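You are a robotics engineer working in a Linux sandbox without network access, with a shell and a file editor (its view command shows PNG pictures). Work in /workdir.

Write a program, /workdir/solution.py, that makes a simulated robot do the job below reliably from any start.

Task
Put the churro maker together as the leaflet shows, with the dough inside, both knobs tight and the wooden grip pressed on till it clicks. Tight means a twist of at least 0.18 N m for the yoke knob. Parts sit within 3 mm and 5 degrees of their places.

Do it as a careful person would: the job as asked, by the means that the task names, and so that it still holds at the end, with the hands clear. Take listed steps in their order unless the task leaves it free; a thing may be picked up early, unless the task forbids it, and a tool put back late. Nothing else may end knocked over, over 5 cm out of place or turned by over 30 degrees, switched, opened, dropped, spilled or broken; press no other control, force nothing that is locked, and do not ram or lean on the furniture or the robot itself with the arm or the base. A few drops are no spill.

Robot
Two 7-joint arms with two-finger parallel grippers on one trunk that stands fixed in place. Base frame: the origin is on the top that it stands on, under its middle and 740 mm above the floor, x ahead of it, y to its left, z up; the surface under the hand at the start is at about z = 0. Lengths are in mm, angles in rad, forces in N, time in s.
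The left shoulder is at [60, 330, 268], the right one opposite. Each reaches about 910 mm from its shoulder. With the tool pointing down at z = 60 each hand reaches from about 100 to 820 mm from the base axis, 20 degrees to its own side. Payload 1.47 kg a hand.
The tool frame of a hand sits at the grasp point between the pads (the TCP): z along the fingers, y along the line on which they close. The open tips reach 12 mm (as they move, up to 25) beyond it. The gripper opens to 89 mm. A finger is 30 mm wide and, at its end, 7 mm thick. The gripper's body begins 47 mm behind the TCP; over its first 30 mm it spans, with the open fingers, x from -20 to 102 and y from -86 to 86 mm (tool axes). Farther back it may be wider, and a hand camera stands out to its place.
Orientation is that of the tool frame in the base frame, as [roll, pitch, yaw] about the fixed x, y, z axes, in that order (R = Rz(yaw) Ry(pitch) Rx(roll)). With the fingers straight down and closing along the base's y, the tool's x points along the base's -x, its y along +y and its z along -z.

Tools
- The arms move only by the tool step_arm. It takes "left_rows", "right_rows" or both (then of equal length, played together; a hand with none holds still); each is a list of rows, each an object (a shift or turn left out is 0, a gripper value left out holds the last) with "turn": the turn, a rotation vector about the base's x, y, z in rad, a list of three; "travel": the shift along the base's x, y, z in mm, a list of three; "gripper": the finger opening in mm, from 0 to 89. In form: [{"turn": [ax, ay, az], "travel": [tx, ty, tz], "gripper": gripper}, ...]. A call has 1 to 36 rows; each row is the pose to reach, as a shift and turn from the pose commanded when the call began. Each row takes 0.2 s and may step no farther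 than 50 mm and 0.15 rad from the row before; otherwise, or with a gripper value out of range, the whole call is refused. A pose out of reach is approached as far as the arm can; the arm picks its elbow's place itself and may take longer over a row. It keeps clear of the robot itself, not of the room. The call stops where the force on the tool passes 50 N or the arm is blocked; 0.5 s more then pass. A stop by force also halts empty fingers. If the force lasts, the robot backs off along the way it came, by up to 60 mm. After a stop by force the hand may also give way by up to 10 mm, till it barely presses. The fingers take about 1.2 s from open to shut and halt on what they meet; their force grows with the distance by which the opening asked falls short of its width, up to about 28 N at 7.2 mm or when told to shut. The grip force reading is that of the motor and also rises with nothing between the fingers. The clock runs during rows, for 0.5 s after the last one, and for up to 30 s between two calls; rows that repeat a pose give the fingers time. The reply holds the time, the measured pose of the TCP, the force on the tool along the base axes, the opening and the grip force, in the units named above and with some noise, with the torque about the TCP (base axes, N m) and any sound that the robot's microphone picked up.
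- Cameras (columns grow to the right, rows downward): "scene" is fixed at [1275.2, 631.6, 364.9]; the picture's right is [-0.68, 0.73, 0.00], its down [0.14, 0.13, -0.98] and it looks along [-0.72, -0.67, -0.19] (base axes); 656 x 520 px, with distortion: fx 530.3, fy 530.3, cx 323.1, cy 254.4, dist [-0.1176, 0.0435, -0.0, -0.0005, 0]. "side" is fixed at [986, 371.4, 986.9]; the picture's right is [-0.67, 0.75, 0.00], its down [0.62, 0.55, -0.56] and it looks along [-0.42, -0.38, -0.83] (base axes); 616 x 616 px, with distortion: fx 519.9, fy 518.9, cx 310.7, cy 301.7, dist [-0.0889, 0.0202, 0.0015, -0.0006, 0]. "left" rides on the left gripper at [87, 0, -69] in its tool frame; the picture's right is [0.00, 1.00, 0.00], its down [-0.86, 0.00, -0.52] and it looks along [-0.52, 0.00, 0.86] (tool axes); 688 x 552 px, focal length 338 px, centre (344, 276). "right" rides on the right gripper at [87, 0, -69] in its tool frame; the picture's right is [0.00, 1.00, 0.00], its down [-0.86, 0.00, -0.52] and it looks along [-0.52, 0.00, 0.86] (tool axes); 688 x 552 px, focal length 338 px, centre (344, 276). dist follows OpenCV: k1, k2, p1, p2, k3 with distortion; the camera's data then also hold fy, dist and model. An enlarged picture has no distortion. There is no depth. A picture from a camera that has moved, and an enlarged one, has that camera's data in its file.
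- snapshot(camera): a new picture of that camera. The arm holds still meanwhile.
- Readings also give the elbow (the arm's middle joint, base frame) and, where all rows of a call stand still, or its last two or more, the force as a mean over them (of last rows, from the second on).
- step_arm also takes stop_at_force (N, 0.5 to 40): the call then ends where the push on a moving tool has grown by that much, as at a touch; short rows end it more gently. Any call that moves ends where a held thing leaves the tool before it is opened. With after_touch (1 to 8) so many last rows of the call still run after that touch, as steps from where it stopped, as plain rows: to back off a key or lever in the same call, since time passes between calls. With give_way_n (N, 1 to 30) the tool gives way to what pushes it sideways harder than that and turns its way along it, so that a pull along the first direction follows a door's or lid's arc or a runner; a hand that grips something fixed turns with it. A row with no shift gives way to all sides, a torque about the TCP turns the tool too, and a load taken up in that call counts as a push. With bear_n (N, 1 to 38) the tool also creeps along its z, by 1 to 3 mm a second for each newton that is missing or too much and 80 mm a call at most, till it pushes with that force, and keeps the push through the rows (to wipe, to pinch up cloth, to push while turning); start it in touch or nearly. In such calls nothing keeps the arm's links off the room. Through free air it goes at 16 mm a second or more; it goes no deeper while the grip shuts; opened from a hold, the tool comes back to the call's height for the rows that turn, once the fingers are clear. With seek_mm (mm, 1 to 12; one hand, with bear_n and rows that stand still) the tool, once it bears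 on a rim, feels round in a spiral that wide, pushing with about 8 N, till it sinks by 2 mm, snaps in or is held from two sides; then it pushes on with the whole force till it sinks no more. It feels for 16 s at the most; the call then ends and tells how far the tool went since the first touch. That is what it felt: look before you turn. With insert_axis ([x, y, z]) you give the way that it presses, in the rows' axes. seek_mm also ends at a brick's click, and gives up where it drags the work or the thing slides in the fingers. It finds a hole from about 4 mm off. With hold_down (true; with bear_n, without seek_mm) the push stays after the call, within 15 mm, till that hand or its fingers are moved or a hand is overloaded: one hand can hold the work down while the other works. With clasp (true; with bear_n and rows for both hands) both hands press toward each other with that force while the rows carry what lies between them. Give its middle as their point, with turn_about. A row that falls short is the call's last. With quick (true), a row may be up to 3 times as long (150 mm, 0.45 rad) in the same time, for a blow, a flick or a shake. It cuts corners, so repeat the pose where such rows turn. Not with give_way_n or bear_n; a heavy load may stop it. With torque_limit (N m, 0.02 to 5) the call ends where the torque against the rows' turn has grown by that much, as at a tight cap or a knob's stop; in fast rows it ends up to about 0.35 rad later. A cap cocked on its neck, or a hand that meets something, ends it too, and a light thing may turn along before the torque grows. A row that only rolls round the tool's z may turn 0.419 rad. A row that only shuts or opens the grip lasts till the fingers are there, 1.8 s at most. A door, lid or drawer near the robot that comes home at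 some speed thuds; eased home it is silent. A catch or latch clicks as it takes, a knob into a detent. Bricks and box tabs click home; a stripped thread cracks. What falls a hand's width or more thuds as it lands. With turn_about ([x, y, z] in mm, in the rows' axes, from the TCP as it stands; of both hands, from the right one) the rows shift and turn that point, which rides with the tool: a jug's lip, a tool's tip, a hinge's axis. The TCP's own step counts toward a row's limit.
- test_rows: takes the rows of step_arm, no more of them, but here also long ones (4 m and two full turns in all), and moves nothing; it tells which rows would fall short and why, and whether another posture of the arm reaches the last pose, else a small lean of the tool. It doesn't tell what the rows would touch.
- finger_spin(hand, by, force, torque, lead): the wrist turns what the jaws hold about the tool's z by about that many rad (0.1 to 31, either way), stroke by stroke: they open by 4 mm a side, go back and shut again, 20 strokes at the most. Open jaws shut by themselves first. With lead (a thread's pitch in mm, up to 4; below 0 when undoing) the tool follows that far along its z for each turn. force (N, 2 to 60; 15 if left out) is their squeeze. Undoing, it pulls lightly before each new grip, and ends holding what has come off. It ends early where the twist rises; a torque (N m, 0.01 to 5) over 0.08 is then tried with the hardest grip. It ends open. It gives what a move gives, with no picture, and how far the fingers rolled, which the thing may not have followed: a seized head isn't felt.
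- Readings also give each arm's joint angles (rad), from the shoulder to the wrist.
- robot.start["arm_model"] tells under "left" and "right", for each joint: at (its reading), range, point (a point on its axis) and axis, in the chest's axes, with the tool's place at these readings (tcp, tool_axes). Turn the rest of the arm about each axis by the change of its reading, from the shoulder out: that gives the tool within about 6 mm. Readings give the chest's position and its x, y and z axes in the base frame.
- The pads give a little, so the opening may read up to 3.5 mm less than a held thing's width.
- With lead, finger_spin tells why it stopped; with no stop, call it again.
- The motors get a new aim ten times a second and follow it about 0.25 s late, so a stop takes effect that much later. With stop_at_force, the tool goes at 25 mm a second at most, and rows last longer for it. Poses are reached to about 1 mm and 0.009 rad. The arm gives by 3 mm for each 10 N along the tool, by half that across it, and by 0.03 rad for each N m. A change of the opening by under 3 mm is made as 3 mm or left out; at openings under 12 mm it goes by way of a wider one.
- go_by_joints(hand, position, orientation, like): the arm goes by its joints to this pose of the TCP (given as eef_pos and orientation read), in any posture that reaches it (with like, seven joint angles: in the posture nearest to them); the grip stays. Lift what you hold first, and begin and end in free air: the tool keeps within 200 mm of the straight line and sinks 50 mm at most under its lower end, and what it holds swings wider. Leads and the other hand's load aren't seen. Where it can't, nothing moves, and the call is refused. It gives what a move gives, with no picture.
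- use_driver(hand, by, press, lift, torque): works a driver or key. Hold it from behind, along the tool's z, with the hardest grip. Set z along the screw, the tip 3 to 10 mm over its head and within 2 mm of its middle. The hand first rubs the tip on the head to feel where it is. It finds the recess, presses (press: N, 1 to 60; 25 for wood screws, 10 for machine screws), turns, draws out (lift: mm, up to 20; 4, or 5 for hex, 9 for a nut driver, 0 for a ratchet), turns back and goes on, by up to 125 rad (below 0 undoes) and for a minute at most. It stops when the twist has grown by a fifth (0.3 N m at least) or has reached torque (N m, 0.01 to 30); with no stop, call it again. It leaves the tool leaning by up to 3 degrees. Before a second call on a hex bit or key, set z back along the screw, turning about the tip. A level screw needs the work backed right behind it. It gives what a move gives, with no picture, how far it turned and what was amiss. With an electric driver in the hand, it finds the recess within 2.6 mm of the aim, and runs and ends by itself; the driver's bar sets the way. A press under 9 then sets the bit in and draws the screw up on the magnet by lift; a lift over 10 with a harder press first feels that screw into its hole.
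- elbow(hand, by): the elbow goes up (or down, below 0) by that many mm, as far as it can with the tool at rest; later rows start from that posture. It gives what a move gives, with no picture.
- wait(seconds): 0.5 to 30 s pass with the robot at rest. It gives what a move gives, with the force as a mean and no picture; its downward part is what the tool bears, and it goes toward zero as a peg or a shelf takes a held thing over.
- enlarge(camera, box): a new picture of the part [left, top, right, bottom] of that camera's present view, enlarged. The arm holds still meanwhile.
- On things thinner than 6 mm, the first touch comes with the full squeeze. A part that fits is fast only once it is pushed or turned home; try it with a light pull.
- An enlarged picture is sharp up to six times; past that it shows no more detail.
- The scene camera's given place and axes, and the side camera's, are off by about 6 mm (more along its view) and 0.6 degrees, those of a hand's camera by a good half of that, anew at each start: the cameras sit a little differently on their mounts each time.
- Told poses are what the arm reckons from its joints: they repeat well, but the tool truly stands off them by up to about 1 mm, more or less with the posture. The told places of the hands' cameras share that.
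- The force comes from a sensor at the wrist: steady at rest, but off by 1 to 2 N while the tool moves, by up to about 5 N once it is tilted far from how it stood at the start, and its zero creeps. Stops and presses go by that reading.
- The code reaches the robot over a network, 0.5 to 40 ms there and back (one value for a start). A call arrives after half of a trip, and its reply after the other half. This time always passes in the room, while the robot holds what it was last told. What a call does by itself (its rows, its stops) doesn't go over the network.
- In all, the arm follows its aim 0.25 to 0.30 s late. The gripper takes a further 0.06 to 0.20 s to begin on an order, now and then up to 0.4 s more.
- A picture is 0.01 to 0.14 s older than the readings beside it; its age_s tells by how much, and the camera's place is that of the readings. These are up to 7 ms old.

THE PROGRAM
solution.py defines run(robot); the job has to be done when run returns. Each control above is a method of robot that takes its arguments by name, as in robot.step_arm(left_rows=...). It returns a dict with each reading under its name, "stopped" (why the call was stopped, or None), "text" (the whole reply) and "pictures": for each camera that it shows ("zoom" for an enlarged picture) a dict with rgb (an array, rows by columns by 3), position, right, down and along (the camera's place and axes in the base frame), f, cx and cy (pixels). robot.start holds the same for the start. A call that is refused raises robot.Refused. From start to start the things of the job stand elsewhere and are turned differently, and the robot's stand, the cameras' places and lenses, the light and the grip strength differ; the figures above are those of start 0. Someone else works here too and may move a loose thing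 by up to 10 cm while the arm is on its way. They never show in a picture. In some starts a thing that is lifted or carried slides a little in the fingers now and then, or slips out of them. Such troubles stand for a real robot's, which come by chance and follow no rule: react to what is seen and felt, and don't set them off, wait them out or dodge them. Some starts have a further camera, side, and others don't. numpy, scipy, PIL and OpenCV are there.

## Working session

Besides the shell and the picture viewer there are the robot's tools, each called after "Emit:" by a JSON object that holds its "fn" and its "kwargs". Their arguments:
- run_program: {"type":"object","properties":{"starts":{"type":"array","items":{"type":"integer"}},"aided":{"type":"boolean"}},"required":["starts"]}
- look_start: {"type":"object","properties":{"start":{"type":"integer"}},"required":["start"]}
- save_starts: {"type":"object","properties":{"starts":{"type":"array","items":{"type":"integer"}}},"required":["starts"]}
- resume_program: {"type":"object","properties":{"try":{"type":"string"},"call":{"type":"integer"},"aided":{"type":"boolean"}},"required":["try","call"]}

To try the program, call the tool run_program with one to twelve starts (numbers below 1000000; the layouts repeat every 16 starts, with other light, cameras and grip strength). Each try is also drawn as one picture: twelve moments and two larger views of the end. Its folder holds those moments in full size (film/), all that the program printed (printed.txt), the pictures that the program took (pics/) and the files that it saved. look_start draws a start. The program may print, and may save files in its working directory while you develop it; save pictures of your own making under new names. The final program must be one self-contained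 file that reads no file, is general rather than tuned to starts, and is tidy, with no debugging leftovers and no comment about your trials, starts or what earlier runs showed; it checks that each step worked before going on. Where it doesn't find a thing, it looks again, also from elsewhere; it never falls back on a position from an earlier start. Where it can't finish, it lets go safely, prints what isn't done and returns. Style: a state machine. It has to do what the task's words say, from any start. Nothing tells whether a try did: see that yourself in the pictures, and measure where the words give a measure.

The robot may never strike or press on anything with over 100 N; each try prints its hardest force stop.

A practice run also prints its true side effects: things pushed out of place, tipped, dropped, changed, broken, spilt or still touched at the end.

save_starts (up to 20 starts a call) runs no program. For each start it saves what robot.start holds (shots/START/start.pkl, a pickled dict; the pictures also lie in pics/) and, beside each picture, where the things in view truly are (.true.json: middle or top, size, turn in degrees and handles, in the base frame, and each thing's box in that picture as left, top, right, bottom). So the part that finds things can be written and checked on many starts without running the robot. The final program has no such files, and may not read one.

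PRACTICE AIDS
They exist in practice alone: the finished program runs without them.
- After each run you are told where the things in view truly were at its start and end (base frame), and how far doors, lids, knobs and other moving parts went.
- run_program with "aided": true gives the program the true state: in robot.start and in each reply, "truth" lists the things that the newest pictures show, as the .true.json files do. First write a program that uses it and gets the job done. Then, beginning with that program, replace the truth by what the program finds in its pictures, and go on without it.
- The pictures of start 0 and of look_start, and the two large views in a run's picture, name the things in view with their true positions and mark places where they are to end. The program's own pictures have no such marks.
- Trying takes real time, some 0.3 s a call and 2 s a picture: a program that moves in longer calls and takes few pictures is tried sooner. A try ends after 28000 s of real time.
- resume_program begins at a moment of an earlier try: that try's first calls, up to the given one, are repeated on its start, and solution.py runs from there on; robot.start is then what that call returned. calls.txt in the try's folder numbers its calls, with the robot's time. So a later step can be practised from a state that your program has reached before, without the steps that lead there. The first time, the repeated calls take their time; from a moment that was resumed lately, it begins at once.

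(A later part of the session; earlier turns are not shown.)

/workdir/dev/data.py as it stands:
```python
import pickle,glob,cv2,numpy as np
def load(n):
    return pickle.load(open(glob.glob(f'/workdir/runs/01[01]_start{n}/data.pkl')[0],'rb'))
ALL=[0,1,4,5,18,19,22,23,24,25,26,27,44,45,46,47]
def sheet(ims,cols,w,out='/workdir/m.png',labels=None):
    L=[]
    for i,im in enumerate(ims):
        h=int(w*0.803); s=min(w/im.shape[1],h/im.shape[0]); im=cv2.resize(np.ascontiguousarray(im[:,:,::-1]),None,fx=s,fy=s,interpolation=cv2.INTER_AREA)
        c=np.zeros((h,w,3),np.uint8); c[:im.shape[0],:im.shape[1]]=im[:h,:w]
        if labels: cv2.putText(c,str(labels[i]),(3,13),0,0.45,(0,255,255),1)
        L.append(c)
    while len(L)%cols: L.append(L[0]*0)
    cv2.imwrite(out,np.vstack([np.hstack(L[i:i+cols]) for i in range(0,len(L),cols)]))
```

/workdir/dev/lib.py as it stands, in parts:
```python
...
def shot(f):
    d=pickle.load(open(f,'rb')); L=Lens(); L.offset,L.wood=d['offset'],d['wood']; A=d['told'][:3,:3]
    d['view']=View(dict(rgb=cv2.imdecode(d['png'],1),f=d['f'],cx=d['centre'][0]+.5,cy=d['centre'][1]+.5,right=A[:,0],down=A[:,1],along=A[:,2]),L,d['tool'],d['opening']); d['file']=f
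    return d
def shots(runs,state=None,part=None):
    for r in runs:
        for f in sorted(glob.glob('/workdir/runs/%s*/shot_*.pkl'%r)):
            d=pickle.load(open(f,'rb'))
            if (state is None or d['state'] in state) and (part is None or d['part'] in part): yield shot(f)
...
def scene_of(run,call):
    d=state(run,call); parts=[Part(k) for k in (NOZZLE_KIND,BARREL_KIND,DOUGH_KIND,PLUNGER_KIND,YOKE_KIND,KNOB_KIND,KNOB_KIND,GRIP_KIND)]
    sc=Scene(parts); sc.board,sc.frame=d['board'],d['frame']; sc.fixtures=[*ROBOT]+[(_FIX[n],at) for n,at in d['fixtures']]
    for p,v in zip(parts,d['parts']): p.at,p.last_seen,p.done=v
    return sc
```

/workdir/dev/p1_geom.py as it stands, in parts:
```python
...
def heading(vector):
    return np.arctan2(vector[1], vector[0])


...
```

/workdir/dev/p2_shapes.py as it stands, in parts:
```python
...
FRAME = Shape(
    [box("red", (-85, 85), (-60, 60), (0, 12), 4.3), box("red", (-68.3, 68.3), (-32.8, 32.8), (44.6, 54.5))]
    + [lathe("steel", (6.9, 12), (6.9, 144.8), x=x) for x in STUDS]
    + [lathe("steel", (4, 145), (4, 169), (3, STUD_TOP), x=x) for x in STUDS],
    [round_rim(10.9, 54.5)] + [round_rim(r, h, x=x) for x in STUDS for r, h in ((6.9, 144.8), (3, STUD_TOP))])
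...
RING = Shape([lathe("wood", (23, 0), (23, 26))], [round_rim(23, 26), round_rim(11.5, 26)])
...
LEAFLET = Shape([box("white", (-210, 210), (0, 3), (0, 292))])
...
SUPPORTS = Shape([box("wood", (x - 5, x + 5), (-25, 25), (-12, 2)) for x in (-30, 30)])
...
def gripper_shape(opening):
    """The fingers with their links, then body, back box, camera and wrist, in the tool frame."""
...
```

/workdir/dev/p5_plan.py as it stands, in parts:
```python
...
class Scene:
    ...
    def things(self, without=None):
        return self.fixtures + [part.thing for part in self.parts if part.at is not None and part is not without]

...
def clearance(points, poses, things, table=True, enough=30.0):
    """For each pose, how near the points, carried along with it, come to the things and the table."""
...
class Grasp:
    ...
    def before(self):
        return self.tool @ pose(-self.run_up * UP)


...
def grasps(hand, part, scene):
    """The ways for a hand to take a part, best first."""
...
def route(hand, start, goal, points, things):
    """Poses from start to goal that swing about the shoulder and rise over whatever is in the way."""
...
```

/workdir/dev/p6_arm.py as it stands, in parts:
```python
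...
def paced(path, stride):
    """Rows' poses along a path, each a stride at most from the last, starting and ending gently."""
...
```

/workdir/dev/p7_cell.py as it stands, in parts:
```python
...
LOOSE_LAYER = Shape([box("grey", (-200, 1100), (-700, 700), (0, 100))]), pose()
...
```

```bash
cd /workdir/dev; cat p4_find.py; cat lib.py log.sh resume.py
```

```text
# ---------------------------------------------------------------- finding things

TILE = 50.0
TABLE = np.array(list(product(np.arange(50, 1001, TILE), np.arange(-375, 376, TILE), [0.0])))
FOUND, SEEN_ON_SEAT, SURE = 0.42, 0.5, 0.6      # the agreement that it takes


def tiles_near(point, radius):
    return TABLE[np.linalg.norm((TABLE - point)[:, :2], axis=1) < radius]


def rests(shape, tilts):
    """The axes that a shape may have as it lies about."""
    if not shape.is_round:
        return [turn(UP * angle) for angle in np.arange(24) * np.pi / 24]
    return [turn(UP * angle) @ turn([0, np.radians(tilt), 0])
            for tilt in tilts for angle in (np.arange(12) * np.pi / 6 if tilt % 180 else [0.0])]


def colour_spots(view, shape, at):
    """For each colour of the shape, points on it that the view should show. Steel mirrors any colour."""
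    spots = []
    for block in shape.blocks:
        if block.colour in COLOURS or len(shape.blocks) == 1:
            local = block.middle + 0.75 * (block.skin[::len(block.skin) // 40 + 1] - block.middle)
            points = apply(at, local)
            if len(shape.blocks) > 1:
                points = points[~covered(view, points, view.project(points), shape, at, block)]
            spots.append((block.colour, points))
    return spots


def agreement(shape, at, views, others=()):
    """How well edges and colours in the views bear out a shape at that pose, from 0 to 1."""
    total = weight = 0.0
    for view in views:
        hiders = [view.fingers, *others]
        points, normals = outline(view, shape, at, shape.radius / 16, hiders)
        if len(points) < 30:
            continue
        scale = np.median(view.scale(points))
        slack = max(1.0, 0.5 * scale)
        offsets, clear = find_edges(view, view.project(points), normals, 2 * slack)
        likeness = [np.zeros(0)]
        for colour, spots in colour_spots(view, shape, at):
            spots = spots[in_sight(view, spots, hiders)]
            if len(spots):
                likeness.append(sample(view.match(colour), view.project(spots)))
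        likeness = np.concatenate(likeness)
        colours = min(1.0, 0.15 + 1.2 * likeness.mean()) if len(likeness) > 4 else 1.0
        total += len(points) * scale * colours * np.mean(clear * np.exp(-0.5 * (offsets / slack) ** 2))
        weight += len(points) * scale
    return total / weight if weight else 0.0


def slide(view, shape, at, ground, span=TILE / 2, unexplained=None):
    """Tries a shape at level shifts of up to span, each raised onto the ground; gives the best score and pose."""
    rise = UP * ground(apply(at, shape.middle))
    at = shifted(at, rise)
    points, normals = outline(view, shape, at, shape.radius / 9, [view.fingers])
    if len(points) < 25:
        return 0.0, at
    marks = np.linspace(-span, span, int(span * np.clip(view.scale(at[:3, 3]), 0.8, 2)) + 1)
    shifts = np.stack(np.meshgrid(marks, marks, [0.0]), -1).reshape(-1, 3) - rise
    shifts[:, 2] += ground(apply(at, shape.middle) + shifts)
    moves = shifts @ view.camera[:3, :3]

    def cells(spots):
        local = apply(inverse(view.camera), spots)[:, None] + moves
        pixels = view.centre + 0.5 + view.focal * local[..., :2] / np.maximum(local[..., 2:], 5.0)
        return tuple(np.clip(pixels[..., k], 0, view.size[k] - 1).astype(int) for k in (1, 0))

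    facing = np.round(np.arctan2(normals[:, 1], normals[:, 0]) * 8 / np.pi).astype(int) % 8
    scores = view.edge_maps[(facing[:, None], *cells(points))].mean(0)
    likeness = []
    for colour, spots in colour_spots(view, shape, at):
        where = cells(spots[::2])
        likeness.append(view.match(colour)[where] * (1 if unexplained is None else unexplained[where]))
    if sum(map(len, likeness)):
        scores *= np.minimum(1.0, 0.15 + 1.2 * np.vstack(likeness).mean(0))
    best = np.argmax(scores)
    return scores[best], shifted(at, shifts[best])


def swivel(view, shape, at):
    """The pose that agrees best with the view, of those turned a little about the vertical from this one."""
    middle = apply(at, shape.middle)
    return max((slide(view, shape, nudged(at, np.append(np.zeros(5), angle), middle), flat, 12.0)
                for angle in np.linspace(-0.28, 0.28, 9)), key=lambda guess: guess[0])[1]


def lying_at(shape, axes, place):
    """The pose with these axes that has its middle over the place and its lowest point at height zero."""
    return pose([*(place - axes @ shape.middle)[:2], -(shape.corners @ axes[2]).min()], axes)


def silhouettes(view, things):
    """The pixels that the things take up; of a red block, which a part may lie on, only those that show red."""
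    masks = np.zeros((2, *view.rgb.shape[:2]), np.uint8)
    for shape, at in things:
        for block in shape.blocks:
            polygon = silhouette(view, block, at)
            if polygon is not None:
                cv2.fillConvexPoly(masks[int(block.colour == "red")], polygon.astype(np.int32), 1)
    return cv2.dilate(masks[0] | masks[1] & (view.match("red") > 0.3), np.ones((5, 5))) > 0


def tiles_in(view, shape, colour, tiles, unexplained):
    """The tiles that the view shows well, with some unexplained pixels of the colour near them."""
    middles = tiles * [1, 1, 0] + UP * (10 + shape.middle[2] / 2)
    pixels, scale = view.project(middles), view.scale(middles)
    blobs = cv2.erode(np.uint8(unexplained & (view.match(colour) > 0.5)), np.ones((5, 5)))
    gap = sample(cv2.distanceTransform(1 - blobs, cv2.DIST_L2, 3), pixels) / scale
    return tiles[view.shows(pixels, 0) & (scale > 0.5) & (scale < 4) & (gap < 0.7 * TILE + shape.height / 5)]


def overlap(shape, at, others):
    """Whether a shape at that pose would stand inside one of the others."""
    middle = apply(at, shape.middle)
    return any(other.distance(apply(inverse(other_at) @ at, shape.skin)).min() < -5 for other, other_at in others
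               if other.distance(apply(inverse(other_at), middle)) < shape.radius)


def credit(shape, at, views, others):
    """The agreement of a pose that a search came upon, cut if it is barely in sight or cannot be."""
    if overlap(shape, at, others):
        return 0.0
    points = apply(at, shape.skin[::len(shape.skin) // 60 + 1])
    exposed = max(in_sight(view, points, [view.fingers, *others]).mean() for view in views)
    return agreement(shape, at, views, others) * min(1.0, exposed / 0.65) ** 2


def search(shape, colour, tilts, views, ground, others, tiles=TABLE, lifts=(0,)):
    """Looks for a shape over the tiles; gives the likeliest places as (agreement, pose), best first."""
    guesses = []
    for view in views:
        if view.is_wide:
            unexplained = ~silhouettes(view, [view.fingers, *others])
            guesses += [(*slide(view, shape, shifted(lying_at(shape, axes, tile), UP * lift), ground, TILE / 2,
                                unexplained), view)
                        for tile in tiles_in(view, shape, colour, tiles, unexplained)
                        for axes in rests(shape, tilts) for lift in lifts]
    tried, found = [], []
    for score, at, view in sorted(guesses, key=lambda guess: -guess[0]):
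        if score < 0.3 or len(tried) >= 16:
            break
        rivals = [old for old in tried if abs(tilt_of(old) - tilt_of(at)) < 0.05
                  and np.linalg.norm(apply(old, shape.middle) - apply(at, shape.middle)) < 10]
        if len(rivals) >= 2 or any(np.linalg.norm(turn_between(old, at)) < 0.05 for old in rivals):
            continue
        if not overlap(shape, at, others):
            tried.append(at)
            standing = at[2, 2] > 0.999
            if not (standing and shape.is_round):
                at = swivel(view, shape, at)
            at, _ = fit(shape, at, views, LEVEL, (4, 3, 2, 1.5, 1), others)
            found.append((credit(shape, at, views, others) * (1.0 if standing else 0.92), at))
    found.sort(key=lambda item: -item[0])
    for score, at in found[:4]:
        if score > 0.2 and found[0][0] < 0.75:
            for _ in range(2):
                at, _ = fit(shape, at, views, ASKEW, (5, 4, 3, 2, 1.5, 1), others)
            found.append((0.85 * credit(shape, at, views, others), at))
    return sorted(found, key=lambda item: -item[0])


def search_seat(shape, seat, lead, views, others):
    """Looks for a shape in its seat or caught up to lead above it; gives the best agreement and its pose."""
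    found = []
    for rise, freedom, doubt in [(0, SEATED, 0.0)] + [(rise, CAUGHT, 0.1) for rise in np.arange(0, lead + 1, 5)]:
        at, _ = fit(shape, shifted(seat, rise * UP), views, freedom, (3, 2, 1.2, 0.8), others)
        found.append((agreement(shape, at, views, others) - doubt, at))
    return max(found, key=lambda item: item[0])


def find_frame(views):
    """The frame's pose, looked for where the views show the most red; None if it is not there."""
    redness = np.zeros(len(TABLE))
    for view in views:
        pixels = view.project(TABLE + 40 * UP)
        redness += sample(cv2.blur(view.match("red"), (61, 61)), pixels) * view.shows(pixels)
    found = search(FRAME, "red", (0,), views, lambda points: flat(points) + BOARD.height, ROBOT,
                   TABLE[np.argsort(-redness)[:6]])
    if not found or found[0][0] < FOUND:
        return None
    at = found[0][1]
    return pose([*at[:2, 3], BOARD.height], turn(UP * heading(at[:, 0])))


def find_board(views, frame):
    """The pose of the board that the frame stands on."""
    guesses = [slide(view, BOARD, shifted(frame, -BOARD.height * UP), flat, 80.0) for view in views]
    return fit(BOARD, max(guesses, key=lambda guess: guess[0])[1], views, LEVEL, (8, 5, 3, 2), [(FRAME, frame)])[0]


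def find_leaflet(views):
    """The leaflet's pose, from the edge of its white sheet that stands on the table; None if no view shows it."""
    sheets, guesses = [], []
    for view in views:
        shown = ~silhouettes(view, [view.fingers, *ROBOT])
        shown[view.last_row:] = False
        white = cv2.morphologyEx(np.uint8((view.match("white") > 0.5) & shown), cv2.MORPH_OPEN, np.ones((3, 3)))
        white = cv2.morphologyEx(white, cv2.MORPH_CLOSE, np.ones((7, 7)))
        sheet = np.zeros_like(white)
        for contour in cv2.findContours(white, cv2.RETR_EXTERNAL, cv2.CHAIN_APPROX_SIMPLE)[0]:
            if cv2.contourArea(contour) > 4000:
                hull = cv2.approxPolyDP(cv2.convexHull(contour), 2, True)
                cv2.fillConvexPoly(sheet, hull, 1)
                corners = view.on_level(hull[:, 0], 0.0)
                for a, b in zip(corners, np.roll(corners, -1, 0)):
                    along = (b - a) * np.sign(np.cross(b - a, corners.mean(0) - a)[2])
                    axes = turn(UP * heading(along)) @ turn([-LEAFLET_LEAN, 0, 0])
                    guesses += [pose(a + 210 * unit(b - a), axes), pose(b + 210 * unit(a - b), axes)]
        sheets.append((view, shown, sheet > 0))

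    def likeness(at):
        pairs = [(silhouettes(view, [(LEAFLET, at)]) & shown, sheet & shown) for view, shown, sheet in sheets]
        return sum(np.sum(a & b) for a, b in pairs) / sum(np.sum(a | b) for a, b in pairs)

    best = max(guesses, key=likeness, default=None)
    return best if best is not None and likeness(best) > 0.5 else None


def calibrate(views, at):
    """Finds the frame and the camera's offset from views of it with the hand turned different ways."""
    lens = views[0].lens
    lens.offset = np.eye(4)
    spots = [slide(view, FRAME, at, flat, 16.0)[1][:2, 3] for view in views]
    ways = np.vstack([np.hstack([np.eye(2), view.tool[:2, :2]]) for view in views])
    x, y, *error = np.linalg.lstsq(ways, np.concatenate(spots), rcond=None)[0]
    lens.offset = pose(-views[0].told[:3, :3].T @ views[0].tool[:3, :2] @ error)
    return fit(FRAME, pose([x, y, at[2, 3]], at[:3, :3]), views, LEVEL, (3, 3, 2.5, 2, 1.5, 1, 1, 0.8), lens=lens)


def flat(points):
    return np.zeros(np.shape(points)[:-1])
import os,glob
for f in sorted(glob.glob('/workdir/dev/p[1-9]_*.py')):
    exec(compile(open(f).read(),f,'exec'))
from data import load,ALL,sheet
def draw(view,items,others=(),im=None):
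    im=view.rgb.copy() if im is None else im
    for shape,at in items:
        P,N=outline(view,shape,at,shape.radius/25,[view.fingers,*others])
        for u in view.project(P): cv2.circle(im,(int(u[0]*16),int(u[1]*16)),18,(0,255,0),-1,cv2.LINE_AA,4)
    return im
def views_of(d,lenses):
    return [(s['tag'],s['hand'],View(s['pic'],lenses[s['hand']],s['tool'],s['width'] or 89),s) for s in d['shots']]
def calibrated(n):
    d=load(n); L={'left':Lens(),'right':Lens()}; V=views_of(d,L); Fs={}
    F=np.array([t['centre'] for t in d['truth'] if 'frame' in t['name']][0])
    for h in L:
        vs=[v for t,hh,v,s in V if hh==h and t.startswith('cal')]; vs[1].learn_wood(); Fs[h],q=calibrate(vs,pose([F[0],F[1],12]))
    return d,V,Fs
import pickle
KINDS={k.name:k for k in (NOZZLE_KIND, BARREL_KIND, DOUGH_KIND, PLUNGER_KIND, YOKE_KIND, KNOB_KIND, GRIP_KIND)}
def shot(f):
    d=pickle.load(open(f,'rb')); L=Lens(); L.offset,L.wood=d['offset'],d['wood']; A=d['told'][:3,:3]
    d['view']=View(dict(rgb=cv2.imdecode(d['png'],1),f=d['f'],cx=d['centre'][0]+.5,cy=d['centre'][1]+.5,right=A[:,0],down=A[:,1],along=A[:,2]),L,d['tool'],d['opening']); d['file']=f
    return d
def shots(runs,state=None,part=None):
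    for r in runs:
        for f in sorted(glob.glob('/workdir/runs/%s*/shot_*.pkl'%r)):
            d=pickle.load(open(f,'rb'))
            if (state is None or d['state'] in state) and (part is None or d['part'] in part): yield shot(f)
def state(run,call):
    f=[f for f in sorted(glob.glob('/workdir/runs/%s*/state_*.pkl'%run)) if int(f[-8:-4])<=call][-1]
    return pickle.load(open(f,'rb'))
_FIX = dict(FRAME=FRAME, LEAFLET=LEAFLET, RING=RING, SUPPORTS=SUPPORTS)
def scene_of(run,call):
    d=state(run,call); parts=[Part(k) for k in (NOZZLE_KIND,BARREL_KIND,DOUGH_KIND,PLUNGER_KIND,YOKE_KIND,KNOB_KIND,KNOB_KIND,GRIP_KIND)]
    sc=Scene(parts); sc.board,sc.frame=d['board'],d['frame']; sc.fixtures=[*ROBOT]+[(_FIX[n],at) for n,at in d['fixtures']]
    for p,v in zip(parts,d['parts']): p.at,p.last_seen,p.done=v
    return sc
#!/bin/bash
# log.sh RUN: states and troubles only
grep . /workdir/runs/$1*/printed.txt | grep -v "^    \(fit_\|#\|at \|cost\|search\)" | grep -v "NEXT_PART\|RELEASE\|VERIFY \|LIFT \|CARRY \|INSERT \|GRASP " | sed 's/ cpu [0-9]*//' | cut -c1-${2:-150}
# resume.py RUN CALL [extra.py]: builds solution.py so that it goes on from that moment
import sys,glob,os,base64,subprocess
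from lib import *
run,call=sys.argv[1],int(sys.argv[2]); d=glob.glob('/workdir/runs/'+run+'*')[0]; f=d+'/state_%04d.pkl'%call
if os.path.exists(f): st=pickle.load(open(f,'rb'))
else:
    S=[s for s in map(lambda f:pickle.load(open(f,'rb')),sorted(glob.glob(d+'/shot_*.pkl')))]; nxt=[s for s in S if s['call']>call][0]
    V=[s['view'] for s in islice(shots([run],['survey']),3)]; [v.learn_wood() for v in V]; L=find_leaflet(V)
    arms={h:(np.eye(4),None,None,None,None) for h in SIDES}
    for s in S:
        if s['call']<=call: arms[s['hand']]=(s['offset'],s['wood'],s['frame'],None,None); last=s
    st=dict(state='next_part',hand=last['hand'],part=None,seat=None,board=nxt['board'],frame=arms['right'][2],rest=None,fixtures=[('FRAME',arms['right'][2]),('LEAFLET',L)],
        parts=[(a,None if a is None else a[:3,3],dn) for n,a,dn in nxt['parts']],arms=arms)
open('res.py','w').write('_RESUME = (%d, %r)\n'%(call,base64.b64encode(pickle.dumps(st))))
print(st['state'],st['hand'],st['part']); subprocess.run(['./build.sh','res.py',*sys.argv[3:]])
```

```bash
cd /workdir/dev; ls ../runs | tail -20; grep . ../runs/032_start104/printed.txt | grep -n "INJECTED" ; grep . ../runs/032_start104/printed.txt | awk '/INJECTED/{c++} c>=1' | grep -v "fit_" | cut -c1-230 | head -70
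```

```text
029_start90
029_start91
029_start93
029_start95
030_start82
030_start86
030_start91
030_start93
031_start82
031_start86
031_start91
031_start93
032_start100
032_start102
032_start104
032_start107
032_start109
032_start110
032_start111
032_start99
114:    INJECTED drop at [462.3, -98.9, 272.1]
116:CARRY: INJECTED drop
    INJECTED drop at [462.3, -98.9, 272.1]
    #164 step_arm p [462.3, -98.9, 272.1] F [0.4, -0.1, -0.2] T [0.02, 0.04, -0.01] w 34.7 sq 0.2 ['heard: thud']
CARRY: INJECTED drop
[ 322.6 #164 cpu 127] RECOVER plunger right [ 0.7 -0.  -0.2  2.  -0.   1.2 -0.3]
[ 330.9 #168 cpu 127] NEXT_PART plunger right 
[ 330.9 #168 cpu 127] LOCATE plunger right [-0.1 -0.8 -0.5  2.3 -0.3  1.6  0.4]
    search plunger [(0.76, [472.0, -273.0, 12.0], 105), (0.76, [472.0, -273.0, 12.0], 105), (0.76, [472.0, -273.0, 12.0], 105)]
    search plunger [(0.65, [471.0, -273.0, 11.0], 104), (0.65, [471.0, -273.0, 11.0], 104), (0.6, [472.0, -272.0, 14.0], 102)]
    at [ 444.8 -237.9   21.8] tilt 76.3 yaw 141  | true err [ 0.4  0.4 -2.8] tilt 102
[ 352.3 #183 cpu 136] GRASP plunger right 
GRASP: there is no way to take the plunger
[ 352.3 #183 cpu 136] RECOVER plunger right [ 0.5 -0.2 -0.4  2.3 -0.1  1.  -1.3]
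[ 365.6 #187 cpu 136] NEXT_PART plunger right 
[ 365.6 #187 cpu 136] LOCATE plunger right [-0.3 -0.8 -0.4  2.4 -0.3  1.5  0.3]
    search plunger [(0.72, [471.0, -272.0, 14.0], 102), (0.67, [472.0, -272.0, 12.0], 104), (0.67, [472.0, -272.0, 12.0], 104)]
    search plunger [(0.69, [471.0, -272.0, 13.0], 103), (0.68, [471.0, -272.0, 13.0], 103), (0.67, [471.0, -272.0, 14.0], 102)]
    at [ 444.3 -237.7   23.3] tilt 76.6 yaw 131  | true err [ 0.1  0.7 -1.2] tilt 102
[ 401.4 #208 cpu 146] GRASP plunger right 
    #210 step_arm p [501.5, -328.1, 260.9] F [0.2, 0.2, 0.7] T [-0.01, 0.05, 0.04] w 22.1 sq 0.0 ['stopped in row 12 (right hand): the force on the tool passed its limit at 50 N (the readings are from after th']
GRASP: stopped in row 12 (right hand): the force on the tool passed its limit at 50 N (the readings are from after the stop); the commanded pose is now the measured one
[ 408.7 #210 cpu 147] RECOVER plunger right [ 0.1  0.5 -0.6  1.5  0.8  2.1 -2.8]
[ 419.8 #215 cpu 147] NEXT_PART plunger right 
[ 419.8 #215 cpu 147] LOCATE plunger right [-0.2 -0.8 -0.4  2.3 -0.3  1.6  0.3]
    search plunger [(0.68, [471.0, -272.0, 12.0], 104), (0.68, [471.0, -272.0, 12.0], 104), (0.63, [471.0, -272.0, 14.0], 102)]
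    at [ 444.4 -237.7   23. ] tilt 76.3 yaw 130  | true err [ 0.1  0.7 -1.7] tilt 102
[ 428.6 #223 cpu 151] GRASP plunger right 
    #225 step_arm p [501.9, -326.9, 259.1] F [-1.1, 0.5, 4.2] T [-0.24, -0.02, -0.04] w 22.4 sq 0.4 ['stopped in row 13 (right hand): the force on the tool passed its limit at 76 N (the readings are from after th']
GRASP: stopped in row 13 (right hand): the force on the tool passed its limit at 76 N (the readings are from after the stop); the commanded pose is now the measured one
[ 435.3 #225 cpu 151] RECOVER plunger right [ 0.1  0.5 -0.6  1.5  0.8  2.1 -2.8]
[ 446.5 #230 cpu 151] NEXT_PART plunger right 
[ 446.5 #230 cpu 151] LOCATE plunger right [-0.2 -0.8 -0.4  2.3 -0.3  1.6  0.4]
    search plunger [(0.69, [471.0, -272.0, 13.0], 104), (0.69, [471.0, -272.0, 13.0], 104), (0.65, [471.0, -272.0, 14.0], 102)]
    at [ 444.6 -237.5   23.2] tilt 76.2 yaw 144  | true err [ 0.3  0.9 -1.5] tilt 102
[ 455.4 #238 cpu 155] GRASP plunger right 
    #240 step_arm p [501.6, -327.6, 259.9] F [1.0, -0.9, 3.0] T [-0.14, -0.02, 0.03] w 22.1 sq 0.1 ['stopped in row 12 (right hand): the force on the tool passed its limit at 53 N (the readings are from after th']
GRASP: stopped in row 12 (right hand): the force on the tool passed its limit at 53 N (the readings are from after the stop); the commanded pose is now the measured one
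[ 462.2 #240 cpu 156] RECOVER plunger right [ 0.2  0.6 -0.7  1.5  0.8  2.1 -2.8]
[ 473.3 #245 cpu 156] NEXT_PART plunger right 
[ 473.3 #245 cpu 156] LOCATE plunger right [-0.1 -0.8 -0.5  2.3 -0.3  1.6  0.4]
    search plunger [(0.69, [471.0, -273.0, 12.0], 104), (0.68, [471.0, -272.0, 12.0], 104), (0.61, [471.0, -272.0, 14.0], 102)]
    at [ 444.5 -238.    23.2] tilt 75.9 yaw 142  | true err [ 0.3  0.5 -1.7] tilt 102
[ 482.1 #253 cpu 160] GRASP plunger right 
    #258 step_arm p [472.2, -274.5, 30.4] F [0.1, -0.2, 0.3] T [0.03, 0.01, -0.01] w 36.0 sq 0.0 []
    cost 260 hold [45.5  0.  -9. ] tilt 56.1 yaw -180 w 9.9 sq 27.7 F [ 0.4 -0.2  0.3]
[ 494.7 #259 cpu 160] LIFT plunger right 
[ 496.1 #260 cpu 160] SET_DOWN plunger right 
    #266 step_arm p [454.4, 65.7, 42.1] F [0.4, -0.1, -0.1] T [-0.01, 0.06, -0.02] w 9.9 sq 27.9 []
[ 510.8 #268 cpu 162] NEXT_PART plunger right 
[ 510.8 #268 cpu 162] LOCATE plunger right [ 0.9  0.8 -0.2  1.2  0.2  1.5  0.1]
    search plunger [(0.72, [456.0, 67.0, 26.0], 102), (0.67, [456.0, 67.0, 26.0], 103), (0.26, [470.0, 81.0, 61.0], 19)]
    at [494.3  89.5  35.7] tilt 78.0 yaw 30  | true err [1.3 0.3 0.4] tilt 102
[ 517.1 #276 cpu 165] GRASP plunger right 
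    #281 step_arm p [440.4, 62.6, 45.1] F [0.3, 0.3, 0.0] T [-0.05, 0.01, -0.03] w 36.0 sq 0.0 []
    cost 127 hold [36.6  0.  49.7] tilt 57.1 yaw 0 w 9.6 sq 28.1 F [ 0.5 -0.3 -0.1]
[ 528.9 #282 cpu 166] LIFT plunger right 
[ 530.2 #283 cpu 166] SET_DOWN plunger right 
    #289 step_arm p [428.3, 81.9, 70.9] F [0.1, -0.6, 2.8] T [0.02, 0.1, -0.01] w 9.6 sq 27.4 []
[ 544.1 #291 cpu 167] NEXT_PART plunger right 
[ 544.1 #291 cpu 167] LOCATE plunger right [ 0.5  1.  -0.   1.   0.7  1.8  0.7]
    search plunger [(0.88, [409.0, 89.0, 57.0], 0), (0.35, [421.0, 90.0, 61.0], 19), (0.31, [421.0, 87.0, 61.0], 19)]
    at [409.3  89.3  12. ] tilt 0.0 yaw -2  | true err [ 0.3  0.3 -0. ] tilt 0
[ 554.2 #299 cpu 173] GRASP plunger right 
    #304 step_arm p [409.9, 89.4, 91.8] F [0.3, 0.0, 0.2] T [-0.01, 0.03, -0.01] w 35.2 sq 0.1 []
    cost 7 hold [ 0.1  0.  79.8] tilt 0.2 yaw 0 w 9.9 sq 27.9 F [0.2 0.2 0.3]
[ 568.3 #305 cpu 173] LIFT plunger right 
[ 569.6 #306 cpu 173] CARRY plunger right 
[ 573.1 #308 cpu 173] INSERT plunger right 
    #312 step_arm p [461.7, -55.0, 208.4] F [0.7, -0.1, 0.2] T [0.01, 0.08, -0.01] w 9.9 sq 28.0 []
[ 579.7 #312 cpu 174] RELEASE plunger right 
[ 583.1 #314 cpu 174] VERIFY plunger right 
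```

```bash
cd /workdir/dev; ls ../runs/032_start104 | grep -v "^fit\|^shot\|^state"; sed -n '205,212p' ../runs/032_start104/calls.txt | cut -c1-400; ls ../runs/032_start104/film; cat > x.py <<'E'
from lib import *
np.set_printoptions(precision=2,suppress=True,linewidth=200)
sc=scene_of('032_start104',208)
for s,at in sc.fixtures:
    print([n for n,v in dict(FRAME=FRAME,LEAFLET=LEAFLET,RING=RING,SUPPORTS=SUPPORTS).items() if v is s], at[:3,3], np.degrees(heading(at[:,0])))
s=shot('/workdir/runs/032_start104/shot_0002.pkl') if os.path.exists('/workdir/runs/032_start104/shot_0002.pkl') else None
S=list(islice(shots(['032_start104']),3))
for t in S[-1]['truth']: print(t)
E
OMP_NUM_THREADS=1 python x.py
```

```text
calls.txt
film
film.png
pics
printed.txt
solution.py
205 396.8 s test_rows
206 401.4 s step_arm
207 401.5 s snapshot
208 401.5 s enlarge
209 405.7 s test_rows
210 408.7 s step_arm
211 409.7 s wait
212 410.9 s step_arm
00_0s.png
01_34s.png
02_95s.png
03_141s.png
04_180s.png
05_233s.png
06_293s.png
07_366s.png
08_459s.png
09_643s.png
10_924s.png
11_1140s.png
[] [0. 0. 0.] 0.0
[] [-12.   0. 104.] 0.0
[] [ 60. 330.   0.] 0.0
[] [  60. -330.    0.] 0.0
['FRAME'] [460.56 -55.06  12.  ] 0.5451375660807225
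['LEAFLET'] [ 720.16 -227.61    0.  ] -179.16821856685564
['RING'] [631.26 -86.11  12.  ] -1.9631212234811932
['SUPPORTS'] [259.3   49.61  24.  ] 0.5049295466921616
{'name': 'star nozzle', 'centre': [685.0, -108.0, 32.0], 'size': [58.0, 58.0, 44.0], 'yaw': 46.0, 'tilt': 46, 'foot_top_z': [-9.0, 73.0]}
{'name': 'dough barrel', 'centre': [762.0, -17.0, 55.0], 'size': [50.0, 50.0, 85.0], 'yaw': -44.0, 'tilt': 0, 'foot_top_z': [12.0, 97.0]}
{'name': 'roll of dough', 'centre': [293.0, 107.0, 41.0], 'size': [39.0, 39.0, 58.0], 'yaw': 178.0, 'tilt': 0, 'foot_top_z': [12.0, 70.0]}
{'name': 'plunger', 'centre': [447.0, -213.0, 45.0], 'size': [43.0, 43.0, 90.0], 'yaw': 124.0, 'tilt': 0, 'foot_top_z': [0.0, 90.0]}
{'name': 'yoke bar', 'centre': [260.0, 50.0, 30.0], 'size': [140.0, 30.0, 12.0], 'yaw': 180.0, 'tilt': 0, 'foot_top_z': [24.0, 36.0]}
{'name': 'yoke knob', 'centre': [137.0, -87.0, 23.0], 'size': [29.0, 29.0, 21.0], 'yaw': 93.0, 'tilt': 0, 'foot_top_z': [12.0, 33.0]}
{'name': 'yoke knob', 'centre': [255.0, -35.0, 23.0], 'size': [29.0, 29.0, 21.0], 'yaw': 161.0, 'tilt': 0, 'foot_top_z': [12.0, 33.0]}
{'name': 'plunger grip', 'centre': [102.0, -12.0, 29.0], 'size': [46.0, 46.0, 33.0], 'yaw': -13.0, 'tilt': 0, 'foot_top_z': [12.0, 45.0]}
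{'name': 'leaflet', 'centre': [715.0, -319.0, 133.0], 'size': [420.0, 193.0, 265.0], 'yaw': -180.0, 'tilt': 0, 'foot_top_z': [0.0, 265.0]}
{'name': 'churro maker frame', 'centre': [460.0, -55.0, 98.0], 'size': [170.0, 120.0, 171.0], 'yaw': -180.0, 'tilt': 0, 'foot_top_z': [12.0, 183.0]}
{'name': 'churro work board', 'centre': [460.0, -25.0, 19.0], 'size': [800.0, 330.0, 38.0], 'yaw': -180.0, 'tilt': 0, 'foot_top_z': [0.0, 38.0]}
```

```bash
cd /workdir/dev; cat > x.py <<'E'
from lib import *
np.set_printoptions(precision=2,suppress=True,linewidth=200)
sc=scene_of('032_start104',208)
d=shot('/workdir/runs/032_start104/shot_0208.pkl'); start=d['tool']
p=sc.parts[3]
for g in islice(grasps('right',p,sc),6):
    print(round(g.cost),g.before[:3,3],g.tool[:3,3],g.tool[:3,2],g.opening,g.run_up)
    W=route('right',start,g.before,gripper_shape(89).skin,sc.things()+[LOOSE_LAYER])
    P=np.array(paced(W,45.))
    print(' clear',clearance(gripper_shape(89).skin,P,[t for t in sc.fixtures if t[0] is LEAFLET],False,100).round())
    print(' z',P[:,2,3].round())
    print(' x',P[:,0,3].round())
    print(' y',P[:,1,3].round())
E
OMP_NUM_THREADS=1 python x.py
```

```text
149 [ 501.29 -326.81   53.41] [ 482.1  -292.93   30.13] [-0.42  0.75 -0.51] 22 45.36503243191939
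 clear [31 38 38 32 31 35 37 37 36 15 -1 -1 -1 -1  7 13 15]
 z [179. 204. 234. 248. 262. 277. 285. 291. 293. 276. 232. 188. 145. 101.  73.  58.  53.]
 x [471. 471. 476. 480. 484. 488. 491. 495. 499. 501. 501. 501. 501. 501. 501. 501. 501.]
 y [-272. -273. -280. -287. -293. -300. -307. -314. -321. -327. -327. -327. -327. -327. -327. -327. -327.]
157 [ 497.59 -322.54   56.54] [ 480.91 -291.58   31.22] [-0.38  0.71 -0.58] 22 43.331930778569095
 clear [31 39 39 33 31 33 39 38 34 13 -1 -1 -1 -1  2  8 10]
 z [179. 203. 232. 245. 258. 272. 285. 290. 289. 270. 228. 186. 144. 102.  75.  61.  57.]
 x [471. 471. 475. 479. 482. 486. 489. 493. 496. 498. 498. 498. 498. 498. 498. 498. 498.]
 y [-272. -273. -279. -286. -292. -299. -305. -312. -319. -323. -323. -323. -323. -323. -323. -323. -323.]
260 [ 458.2  -255.67   92.43] [ 472.32 -273.9    30.99] [ 0.22 -0.28 -0.94] 36 65.62733920839398
 clear [25 31 45 51 45 34 28 26]
 z [157. 152. 153. 155. 138. 111.  97.  92.]
 x [470. 467. 464. 461. 458. 458. 458. 458.]
 y [-271. -268. -263. -259. -256. -256. -256. -256.]
263 [ 458.2  -255.67   92.43] [ 472.32 -273.9    30.99] [ 0.22 -0.28 -0.94] 22 65.62733920839398
 clear [25 31 45 51 45 34 28 26]
 z [157. 152. 153. 155. 138. 111.  97.  92.]
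 x [470. 467. 464. 461. 458. 458. 458. 458.]
 y [-271. -268. -263. -259. -256. -256. -256. -256.]
```

View /workdir/runs/032_start104/film/08_459s.png

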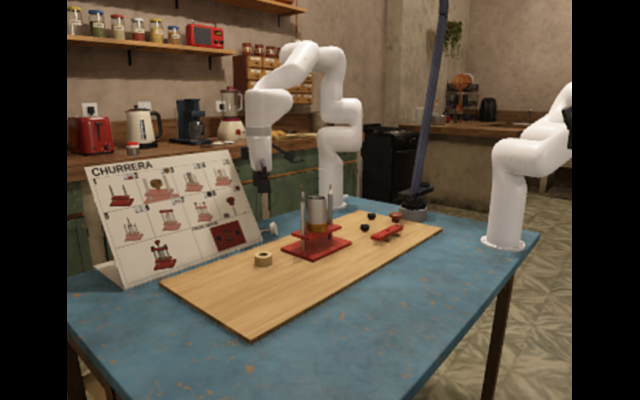

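```bash
cd /workdir/runs; for f in 0[12]*/printed.txt 03[01]*/printed.txt; do if grep -q "left the tool" $f; then echo "== $f"; grep . $f | grep -B3 -A9 "#.*left the tool" | grep -v "fit_\|NEXT_PART" | cut -c1-190; fi; done | head -120
```

```text
== 018_start53/printed.txt
    #156 step_arm p [305.8, -147.9, 91.9] F [-0.2, 0.3, 0.1] T [-0.04, -0.02, 0.0] w 35.6 sq 0.2 []
    cost 12 hold [-0.2  0.  80. ] tilt 0.0 yaw 0 w 10.1 sq 27.8 F [ 0.   0.4 -0.8]
[ 292.8 #158 cpu 116] CARRY plunger left
    #160 step_arm p [325.3, -142.9, 216.0] F [0.2, 0.4, 0.1] T [-0.06, 0.02, 0.0] w 0.0 sq 22.9 ['stopped in row 5 (left hand): the held thing left the tool; the commanded pose is now the me
CARRY: stopped in row 5 (left hand): the held thing left the tool; the commanded pose is now the measured one
[ 294.4 #160 cpu 116] RECOVER plunger left
[ 298.7 #163 cpu 116] LOCATE plunger left
    search plunger [(0.46, [319.0, -252.0, 14.0], 104), (0.29, [331.0, -247.0, 15.0], 104), (0.21, [323.0, -234.0, 49.0], 19)]
    search plunger [(0.3, [318.0, -253.0, 14.0], 102), (0.2, [314.0, -234.0, 48.0], 18), (0.17, [321.0, -252.0, 15.0], 101)]
    search plunger [(0.36, [319.0, -252.0, 14.0], 103), (0.24, [312.0, -200.0, 49.0], 19), (0.23, [327.0, -251.0, 14.0], 103)]
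    search plunger [(0.42, [320.0, -250.0, 14.0], 104), (0.28, [320.0, -252.0, 14.0], 102), (0.25, [329.0, -247.0, 14.0], 102)]
    search plunger [(0.58, [319.0, -253.0, 15.0], 102), (0.38, [330.0, -223.0, 49.0], 21), (0.32, [327.0, -228.0, 49.0], 19)]
    search plunger [(0.56, [318.0, -252.0, 14.0], 103), (0.36, [333.0, -248.0, 15.0], 103), (0.33, [666.0, -439.0, 14.0], 102)]
== 020_start53/printed.txt
    cost 12 hold [-0.3 -0.  79.8] tilt 0.1 yaw 0 w 10.1 sq 28.5 F [0.  0.3 0. ]
[ 296.4 #157 cpu 123] LIFT plunger left
[ 297.7 #158 cpu 123] CARRY plunger left
    #160 step_arm p [449.3, -92.6, 296.5] F [-0.1, 0.4, 0.0] T [-0.06, -0.02, 0.0] w 0.0 sq 20.3 ['heard: thud', 'stopped in row 12 (left hand): the held thing left the tool; the commanded p
CARRY: stopped in row 12 (left hand): the held thing left the tool; the commanded pose is now the measured one
[ 300.8 #160 cpu 123] RECOVER plunger left
[ 310.0 #164 cpu 123] LOCATE plunger left
    search plunger [(0.5, [342.0, -109.0, 24.0], 105), (0.47, [342.0, -109.0, 26.0], 102), (0.17, [363.0, -109.0, 61.0], 19)]
    search plunger [(0.6, [343.0, -109.0, 25.0], 104), (0.56, [343.0, -109.0, 26.0], 102)]
    at [ 387.1 -108.4   35.6] tilt 75.9 yaw 17  | true err [-0.5 -0.5 -1.4] tilt 102
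[ 329.5 #178 cpu 130] GRASP plunger left
== 028_start74/printed.txt
[ 255.3 #116 cpu 142] GRASP dough right
    #121 step_arm p [514.0, 44.1, 73.9] F [-0.4, -0.4, 0.9] T [0.04, -0.06, 0.0] w 55.0 sq 0.0 []
    #123 step_arm p [514.1, 44.1, 73.4] F [-0.7, 0.1, 0.6] T [-0.06, -0.11, 0.01] w 36.3 sq 0.9 ['stopped in row 2 (right hand): the held thing left the tool; the commanded pose is now the m
GRASP: the fingers did not close on the dough
[ 270.4 #123 cpu 143] RECOVER dough right
[ 280.4 #127 cpu 143] LOCATE dough right
    search dough [(0.67, [514.0, 44.0, 41.0], 0), (0.57, [514.0, 44.0, 41.0], 1), (0.39, [515.0, 43.0, 40.0], 5)]
    at [514.4  44.4  12. ] tilt 0.0 yaw 10  | true err [ 0.4 -0.6 -0. ] tilt 0
[ 290.4 #135 cpu 151] GRASP dough right
    #140 step_arm p [514.8, 44.9, 73.9] F [-0.3, -0.2, 0.7] T [0.01, -0.06, 0.01] w 55.0 sq 0.1 []
== 029_start81/printed.txt
[ 174.8 #64 cpu 109] SET_DOWN nozzle right
    #67 step_arm p [474.4, 118.5, 75.3] F [-0.1, 0.1, 0.0] T [0.02, -0.01, -0.01] w 32.0 sq 1.2 ['stopped in row 24 (right hand): the held thing left the tool; the commanded pose is now the 
SET_DOWN: stopped in row 24 (right hand): the held thing left the tool; the commanded pose is now the measured one
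[ 180.8 #67 cpu 109] RECOVER nozzle right
[ 191.3 #71 cpu 109] LOCATE nozzle right
    search nozzle [(0.73, [434.0, 53.0, 33.0], 46), (0.73, [434.0, 53.0, 33.0], 46), (0.68, [434.0, 53.0, 33.0], 46)]
    search nozzle [(0.77, [434.0, 53.0, 33.0], 46), (0.77, [434.0, 53.0, 33.0], 46), (0.4, [436.0, 47.0, 34.0], 180)]
    at [444.2  65.5  17.8] tilt 46.0 yaw -130  | true err [ 1.1 -0.5 -0. ] tilt 45
[ 212.5 #85 cpu 124] GRASP nozzle right
== 029_start82/printed.txt
[ 262.2 #130 cpu 123] GRASP dough right
    #135 step_arm p [614.2, 64.7, 73.6] F [-0.3, -0.3, 0.4] T [0.06, -0.05, -0.01] w 54.8 sq 0.1 []
    #137 step_arm p [614.8, 65.3, 74.1] F [-0.6, -0.6, 0.7] T [0.01, -0.08, -0.02] w 35.6 sq 7.7 ['stopped in row 2 (right hand): the held thing left the tool; the commanded pose is now the 
    #138 step_arm p [615.0, 65.4, 74.1] F [-0.3, -0.2, 0.2] T [0.04, -0.05, -0.02] w 40.8 sq 0.6 ['stopped in row 2 (right hand): the held thing left the tool; the commanded pose is now the 
    cost 12 hold [-0.8  0.  62.9] tilt 0.1 yaw 0 w 32.4 sq 9.1 F [-0.9 -0.7  2.7]
[ 279.6 #139 cpu 124] LIFT dough right
[ 280.9 #140 cpu 124] CARRY dough right
[ 284.6 #142 cpu 124] INSERT dough right
    #146 step_arm p [511.0, -54.6, 185.0] F [-0.2, -0.2, -0.3] T [0.03, -0.05, -0.02] w 32.4 sq 8.2 []
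[ 291.7 #146 cpu 124] RELEASE dough right
== 029_start83/printed.txt
    cost 0 hold [ 0.4  0.  47.8] tilt 0.0 yaw 0 w 58.0 sq 27.7 F [0.3 0.  0.2]
[ 129.9 #42 cpu 94] LIFT nozzle right
[ 131.3 #43 cpu 94] CARRY nozzle right
    #45 step_arm p [504.0, -81.6, 229.1] F [0.0, 0.0, -0.4] T [0.0, 0.0, 0.0] w 18.4 sq 1.2 ['heard: thud', 'stopped in row 10 (right hand): the held thing left the tool; the commanded pose 
CARRY: stopped in row 10 (right hand): the held thing left the tool; the commanded pose is now the measured one
[ 134.0 #45 cpu 94] RECOVER nozzle right
[ 143.1 #49 cpu 94] LOCATE nozzle right
    search nozzle [(0.75, [494.0, -127.0, 34.0], 0), (0.63, [494.0, -129.0, 33.0], 9), (0.62, [494.0, -129.0, 34.0], 11)]
    search nozzle [(0.91, [494.0, -128.0, 34.0], 0), (0.53, [493.0, -131.0, 35.0], 20), (0.49, [491.0, -125.0, 35.0], 20)]
    at [ 493.8 -127.6   12. ] tilt 0.0 yaw -1  | true err [ 0.8  0.4 -0.2] tilt 0
[ 167.4 #63 cpu 109] GRASP nozzle right
--
    cost 2 hold [-0.3 -0.  47.7] tilt 0.0 yaw 0 w 56.0 sq 26.9 F [0.4 0.  0. ]
[ 184.1 #69 cpu 110] LIFT nozzle right
[ 185.5 #70 cpu 110] CARRY nozzle right
    #72 step_arm p [496.4, -117.5, 216.8] F [0.2, 0.0, -0.3] T [0.01, 0.03, -0.02] w 7.6 sq 1.3 ['stopped in row 6 (right hand): the held thing left the tool; the commanded pose is now the m
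CARRY: stopped in row 6 (right hand): the held thing left the tool; the commanded pose is now the measured one
[ 187.5 #72 cpu 110] RECOVER nozzle right
[ 197.1 #76 cpu 110] LOCATE nozzle right
    search nozzle [(0.73, [492.0, -128.0, 34.0], 0), (0.63, [493.0, -129.0, 33.0], 3), (0.55, [493.0, -129.0, 34.0], 10)]
    search nozzle [(0.91, [492.0, -128.0, 34.0], 0), (0.53, [492.0, -132.0, 35.0], 20), (0.52, [491.0, -131.0, 35.0], 20)]
    at [ 492.4 -128.    12. ] tilt 0.0 yaw -2  | true err [ 0.4 -0.  -0.2] tilt 0
[ 223.0 #90 cpu 128] GRASP nozzle right
--
[ 344.0 #163 cpu 150] GRASP dough left
    #168 step_arm p [733.9, 94.7, 57.8] F [-0.5, -0.2, 0.2] T [0.02, -0.07, 0.02] w 54.7 sq 0.2 []
    #170 step_arm p [733.4, 95.0, 57.2] F [-0.4, -0.1, 0.3] T [0.01, -0.08, 0.01] w 35.6 sq 5.4 ['stopped in row 2 (left hand): the held thing left the tool; the commanded pose is now the me
    cost 82 hold [-9.4  0.  44.6] tilt 13.9 yaw 0 w 32.0 sq 5.5 F [-0.5 -0.1  0.6]
[ 362.2 #172 cpu 150] LIFT dough left
[ 363.6 #173 cpu 150] SET_DOWN dough left
    #179 step_arm p [680.0, 91.2, 57.4] F [-0.2, -0.4, 0.8] T [0.02, -0.07, 0.01] w 32.0 sq 5.6 []
--
    #194 step_arm p [682.0, 91.1, 74.0] F [-0.5, 0.2, 0.2] T [-0.03, -0.06, 0.0] w 54.4 sq 0.0 []
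    cost 2 hold [-0.  -0.  62.4] tilt 0.0 yaw 0 w 32.0 sq 15.9 F [-0.4  0.1  0.1]
[ 395.9 #196 cpu 157] LIFT dough left
    #197 step_arm p [682.0, 91.0, 94.4] F [-0.5, 0.1, 0.0] T [-0.03, -0.05, -0.01] w 33.7 sq 0.1 ['stopped in row 3 (left hand): the held thing left the tool; the commanded pose is now the m
LIFT: stopped in row 3 (left hand): the held thing left the tool; the commanded pose is now the measured one
[ 396.8 #197 cpu 157] RECOVER dough left
[ 405.9 #201 cpu 157] LOCATE dough left
    search dough [(0.49, [682.0, 92.0, 41.0], 0), (0.44, [683.0, 92.0, 39.0], 1), (0.38, [676.0, 87.0, 45.0], 20)]
    search dough [(0.54, [684.0, 91.0, 41.0], 0), (0.49, [683.0, 89.0, 45.0], 1), (0.39, [677.0, 87.0, 45.0], 20)]
    search dough [(0.3, [120.0, -410.0, 20.0], 86), (0.29, [119.0, -411.0, 20.0], 90), (0.28, [151.0, -146.0, 32.0], 90)]
    search dough [(0.54, [684.0, 91.0, 41.0], 0), (0.46, [683.0, 90.0, 42.0], 2), (0.36, [681.0, 84.0, 45.0], 20)]
    search dough [(0.52, [683.0, 92.0, 41.0], 0), (0.48, [683.0, 92.0, 39.0], 1), (0.48, [683.0, 92.0, 40.0], 1)]
--
[ 574.1 #238 cpu 319] GRASP dough left
    #243 step_arm p [682.5, 91.8, 73.7] F [-0.5, -0.1, 0.2] T [0.01, -0.07, 0.0] w 54.7 sq 0.1 []
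    #245 step_arm p [682.6, 91.7, 74.0] F [-0.5, -0.1, 0.2] T [0.02, -0.07, -0.01] w 34.4 sq 2.6 ['stopped in row 2 (left hand): the held thing left the tool; the commanded pose is now the m
GRASP: the fingers did not close on the dough
[ 592.5 #247 cpu 319] RECOVER dough left
[ 601.6 #251 cpu 319] LOCATE dough left
    search dough [(0.43, [682.0, 90.0, 41.0], 0), (0.42, [684.0, 93.0, 37.0], 4), (0.37, [680.0, 89.0, 40.0], 10)]
    at [682.1  90.5  12. ] tilt 0.0 yaw 7  | true err [-1.9 -0.5  0. ] tilt 0
[ 611.2 #259 cpu 325] GRASP dough left
    #264 step_arm p [681.6, 90.3, 74.3] F [-0.4, 0.0, 0.2] T [0.0, -0.05, 0.0] w 54.7 sq 0.0 []
    #267 step_arm p [681.1, 90.1, 73.4] F [-0.5, -0.2, 0.2] T [0.03, -0.07, 0.0] w 39.6 sq 0.0 ['stopped in row 2 (left hand): the held thing left the tool; the commanded pose is now the mea
    cost 2 hold [ 0.3 -0.  61.1] tilt 0.0 yaw 0 w 32.0 sq 5.0 F [-0.3 -0.2  0.1]
[ 628.7 #268 cpu 325] LIFT dough left
[ 630.1 #269 cpu 325] CARRY dough left
[ 634.3 #271 cpu 325] INSERT dough left
    #275 step_arm p [509.4, -54.4, 184.7] F [-0.4, -0.1, -0.7] T [0.01, -0.04, 0.0] w 31.1 sq 2.6 []
```

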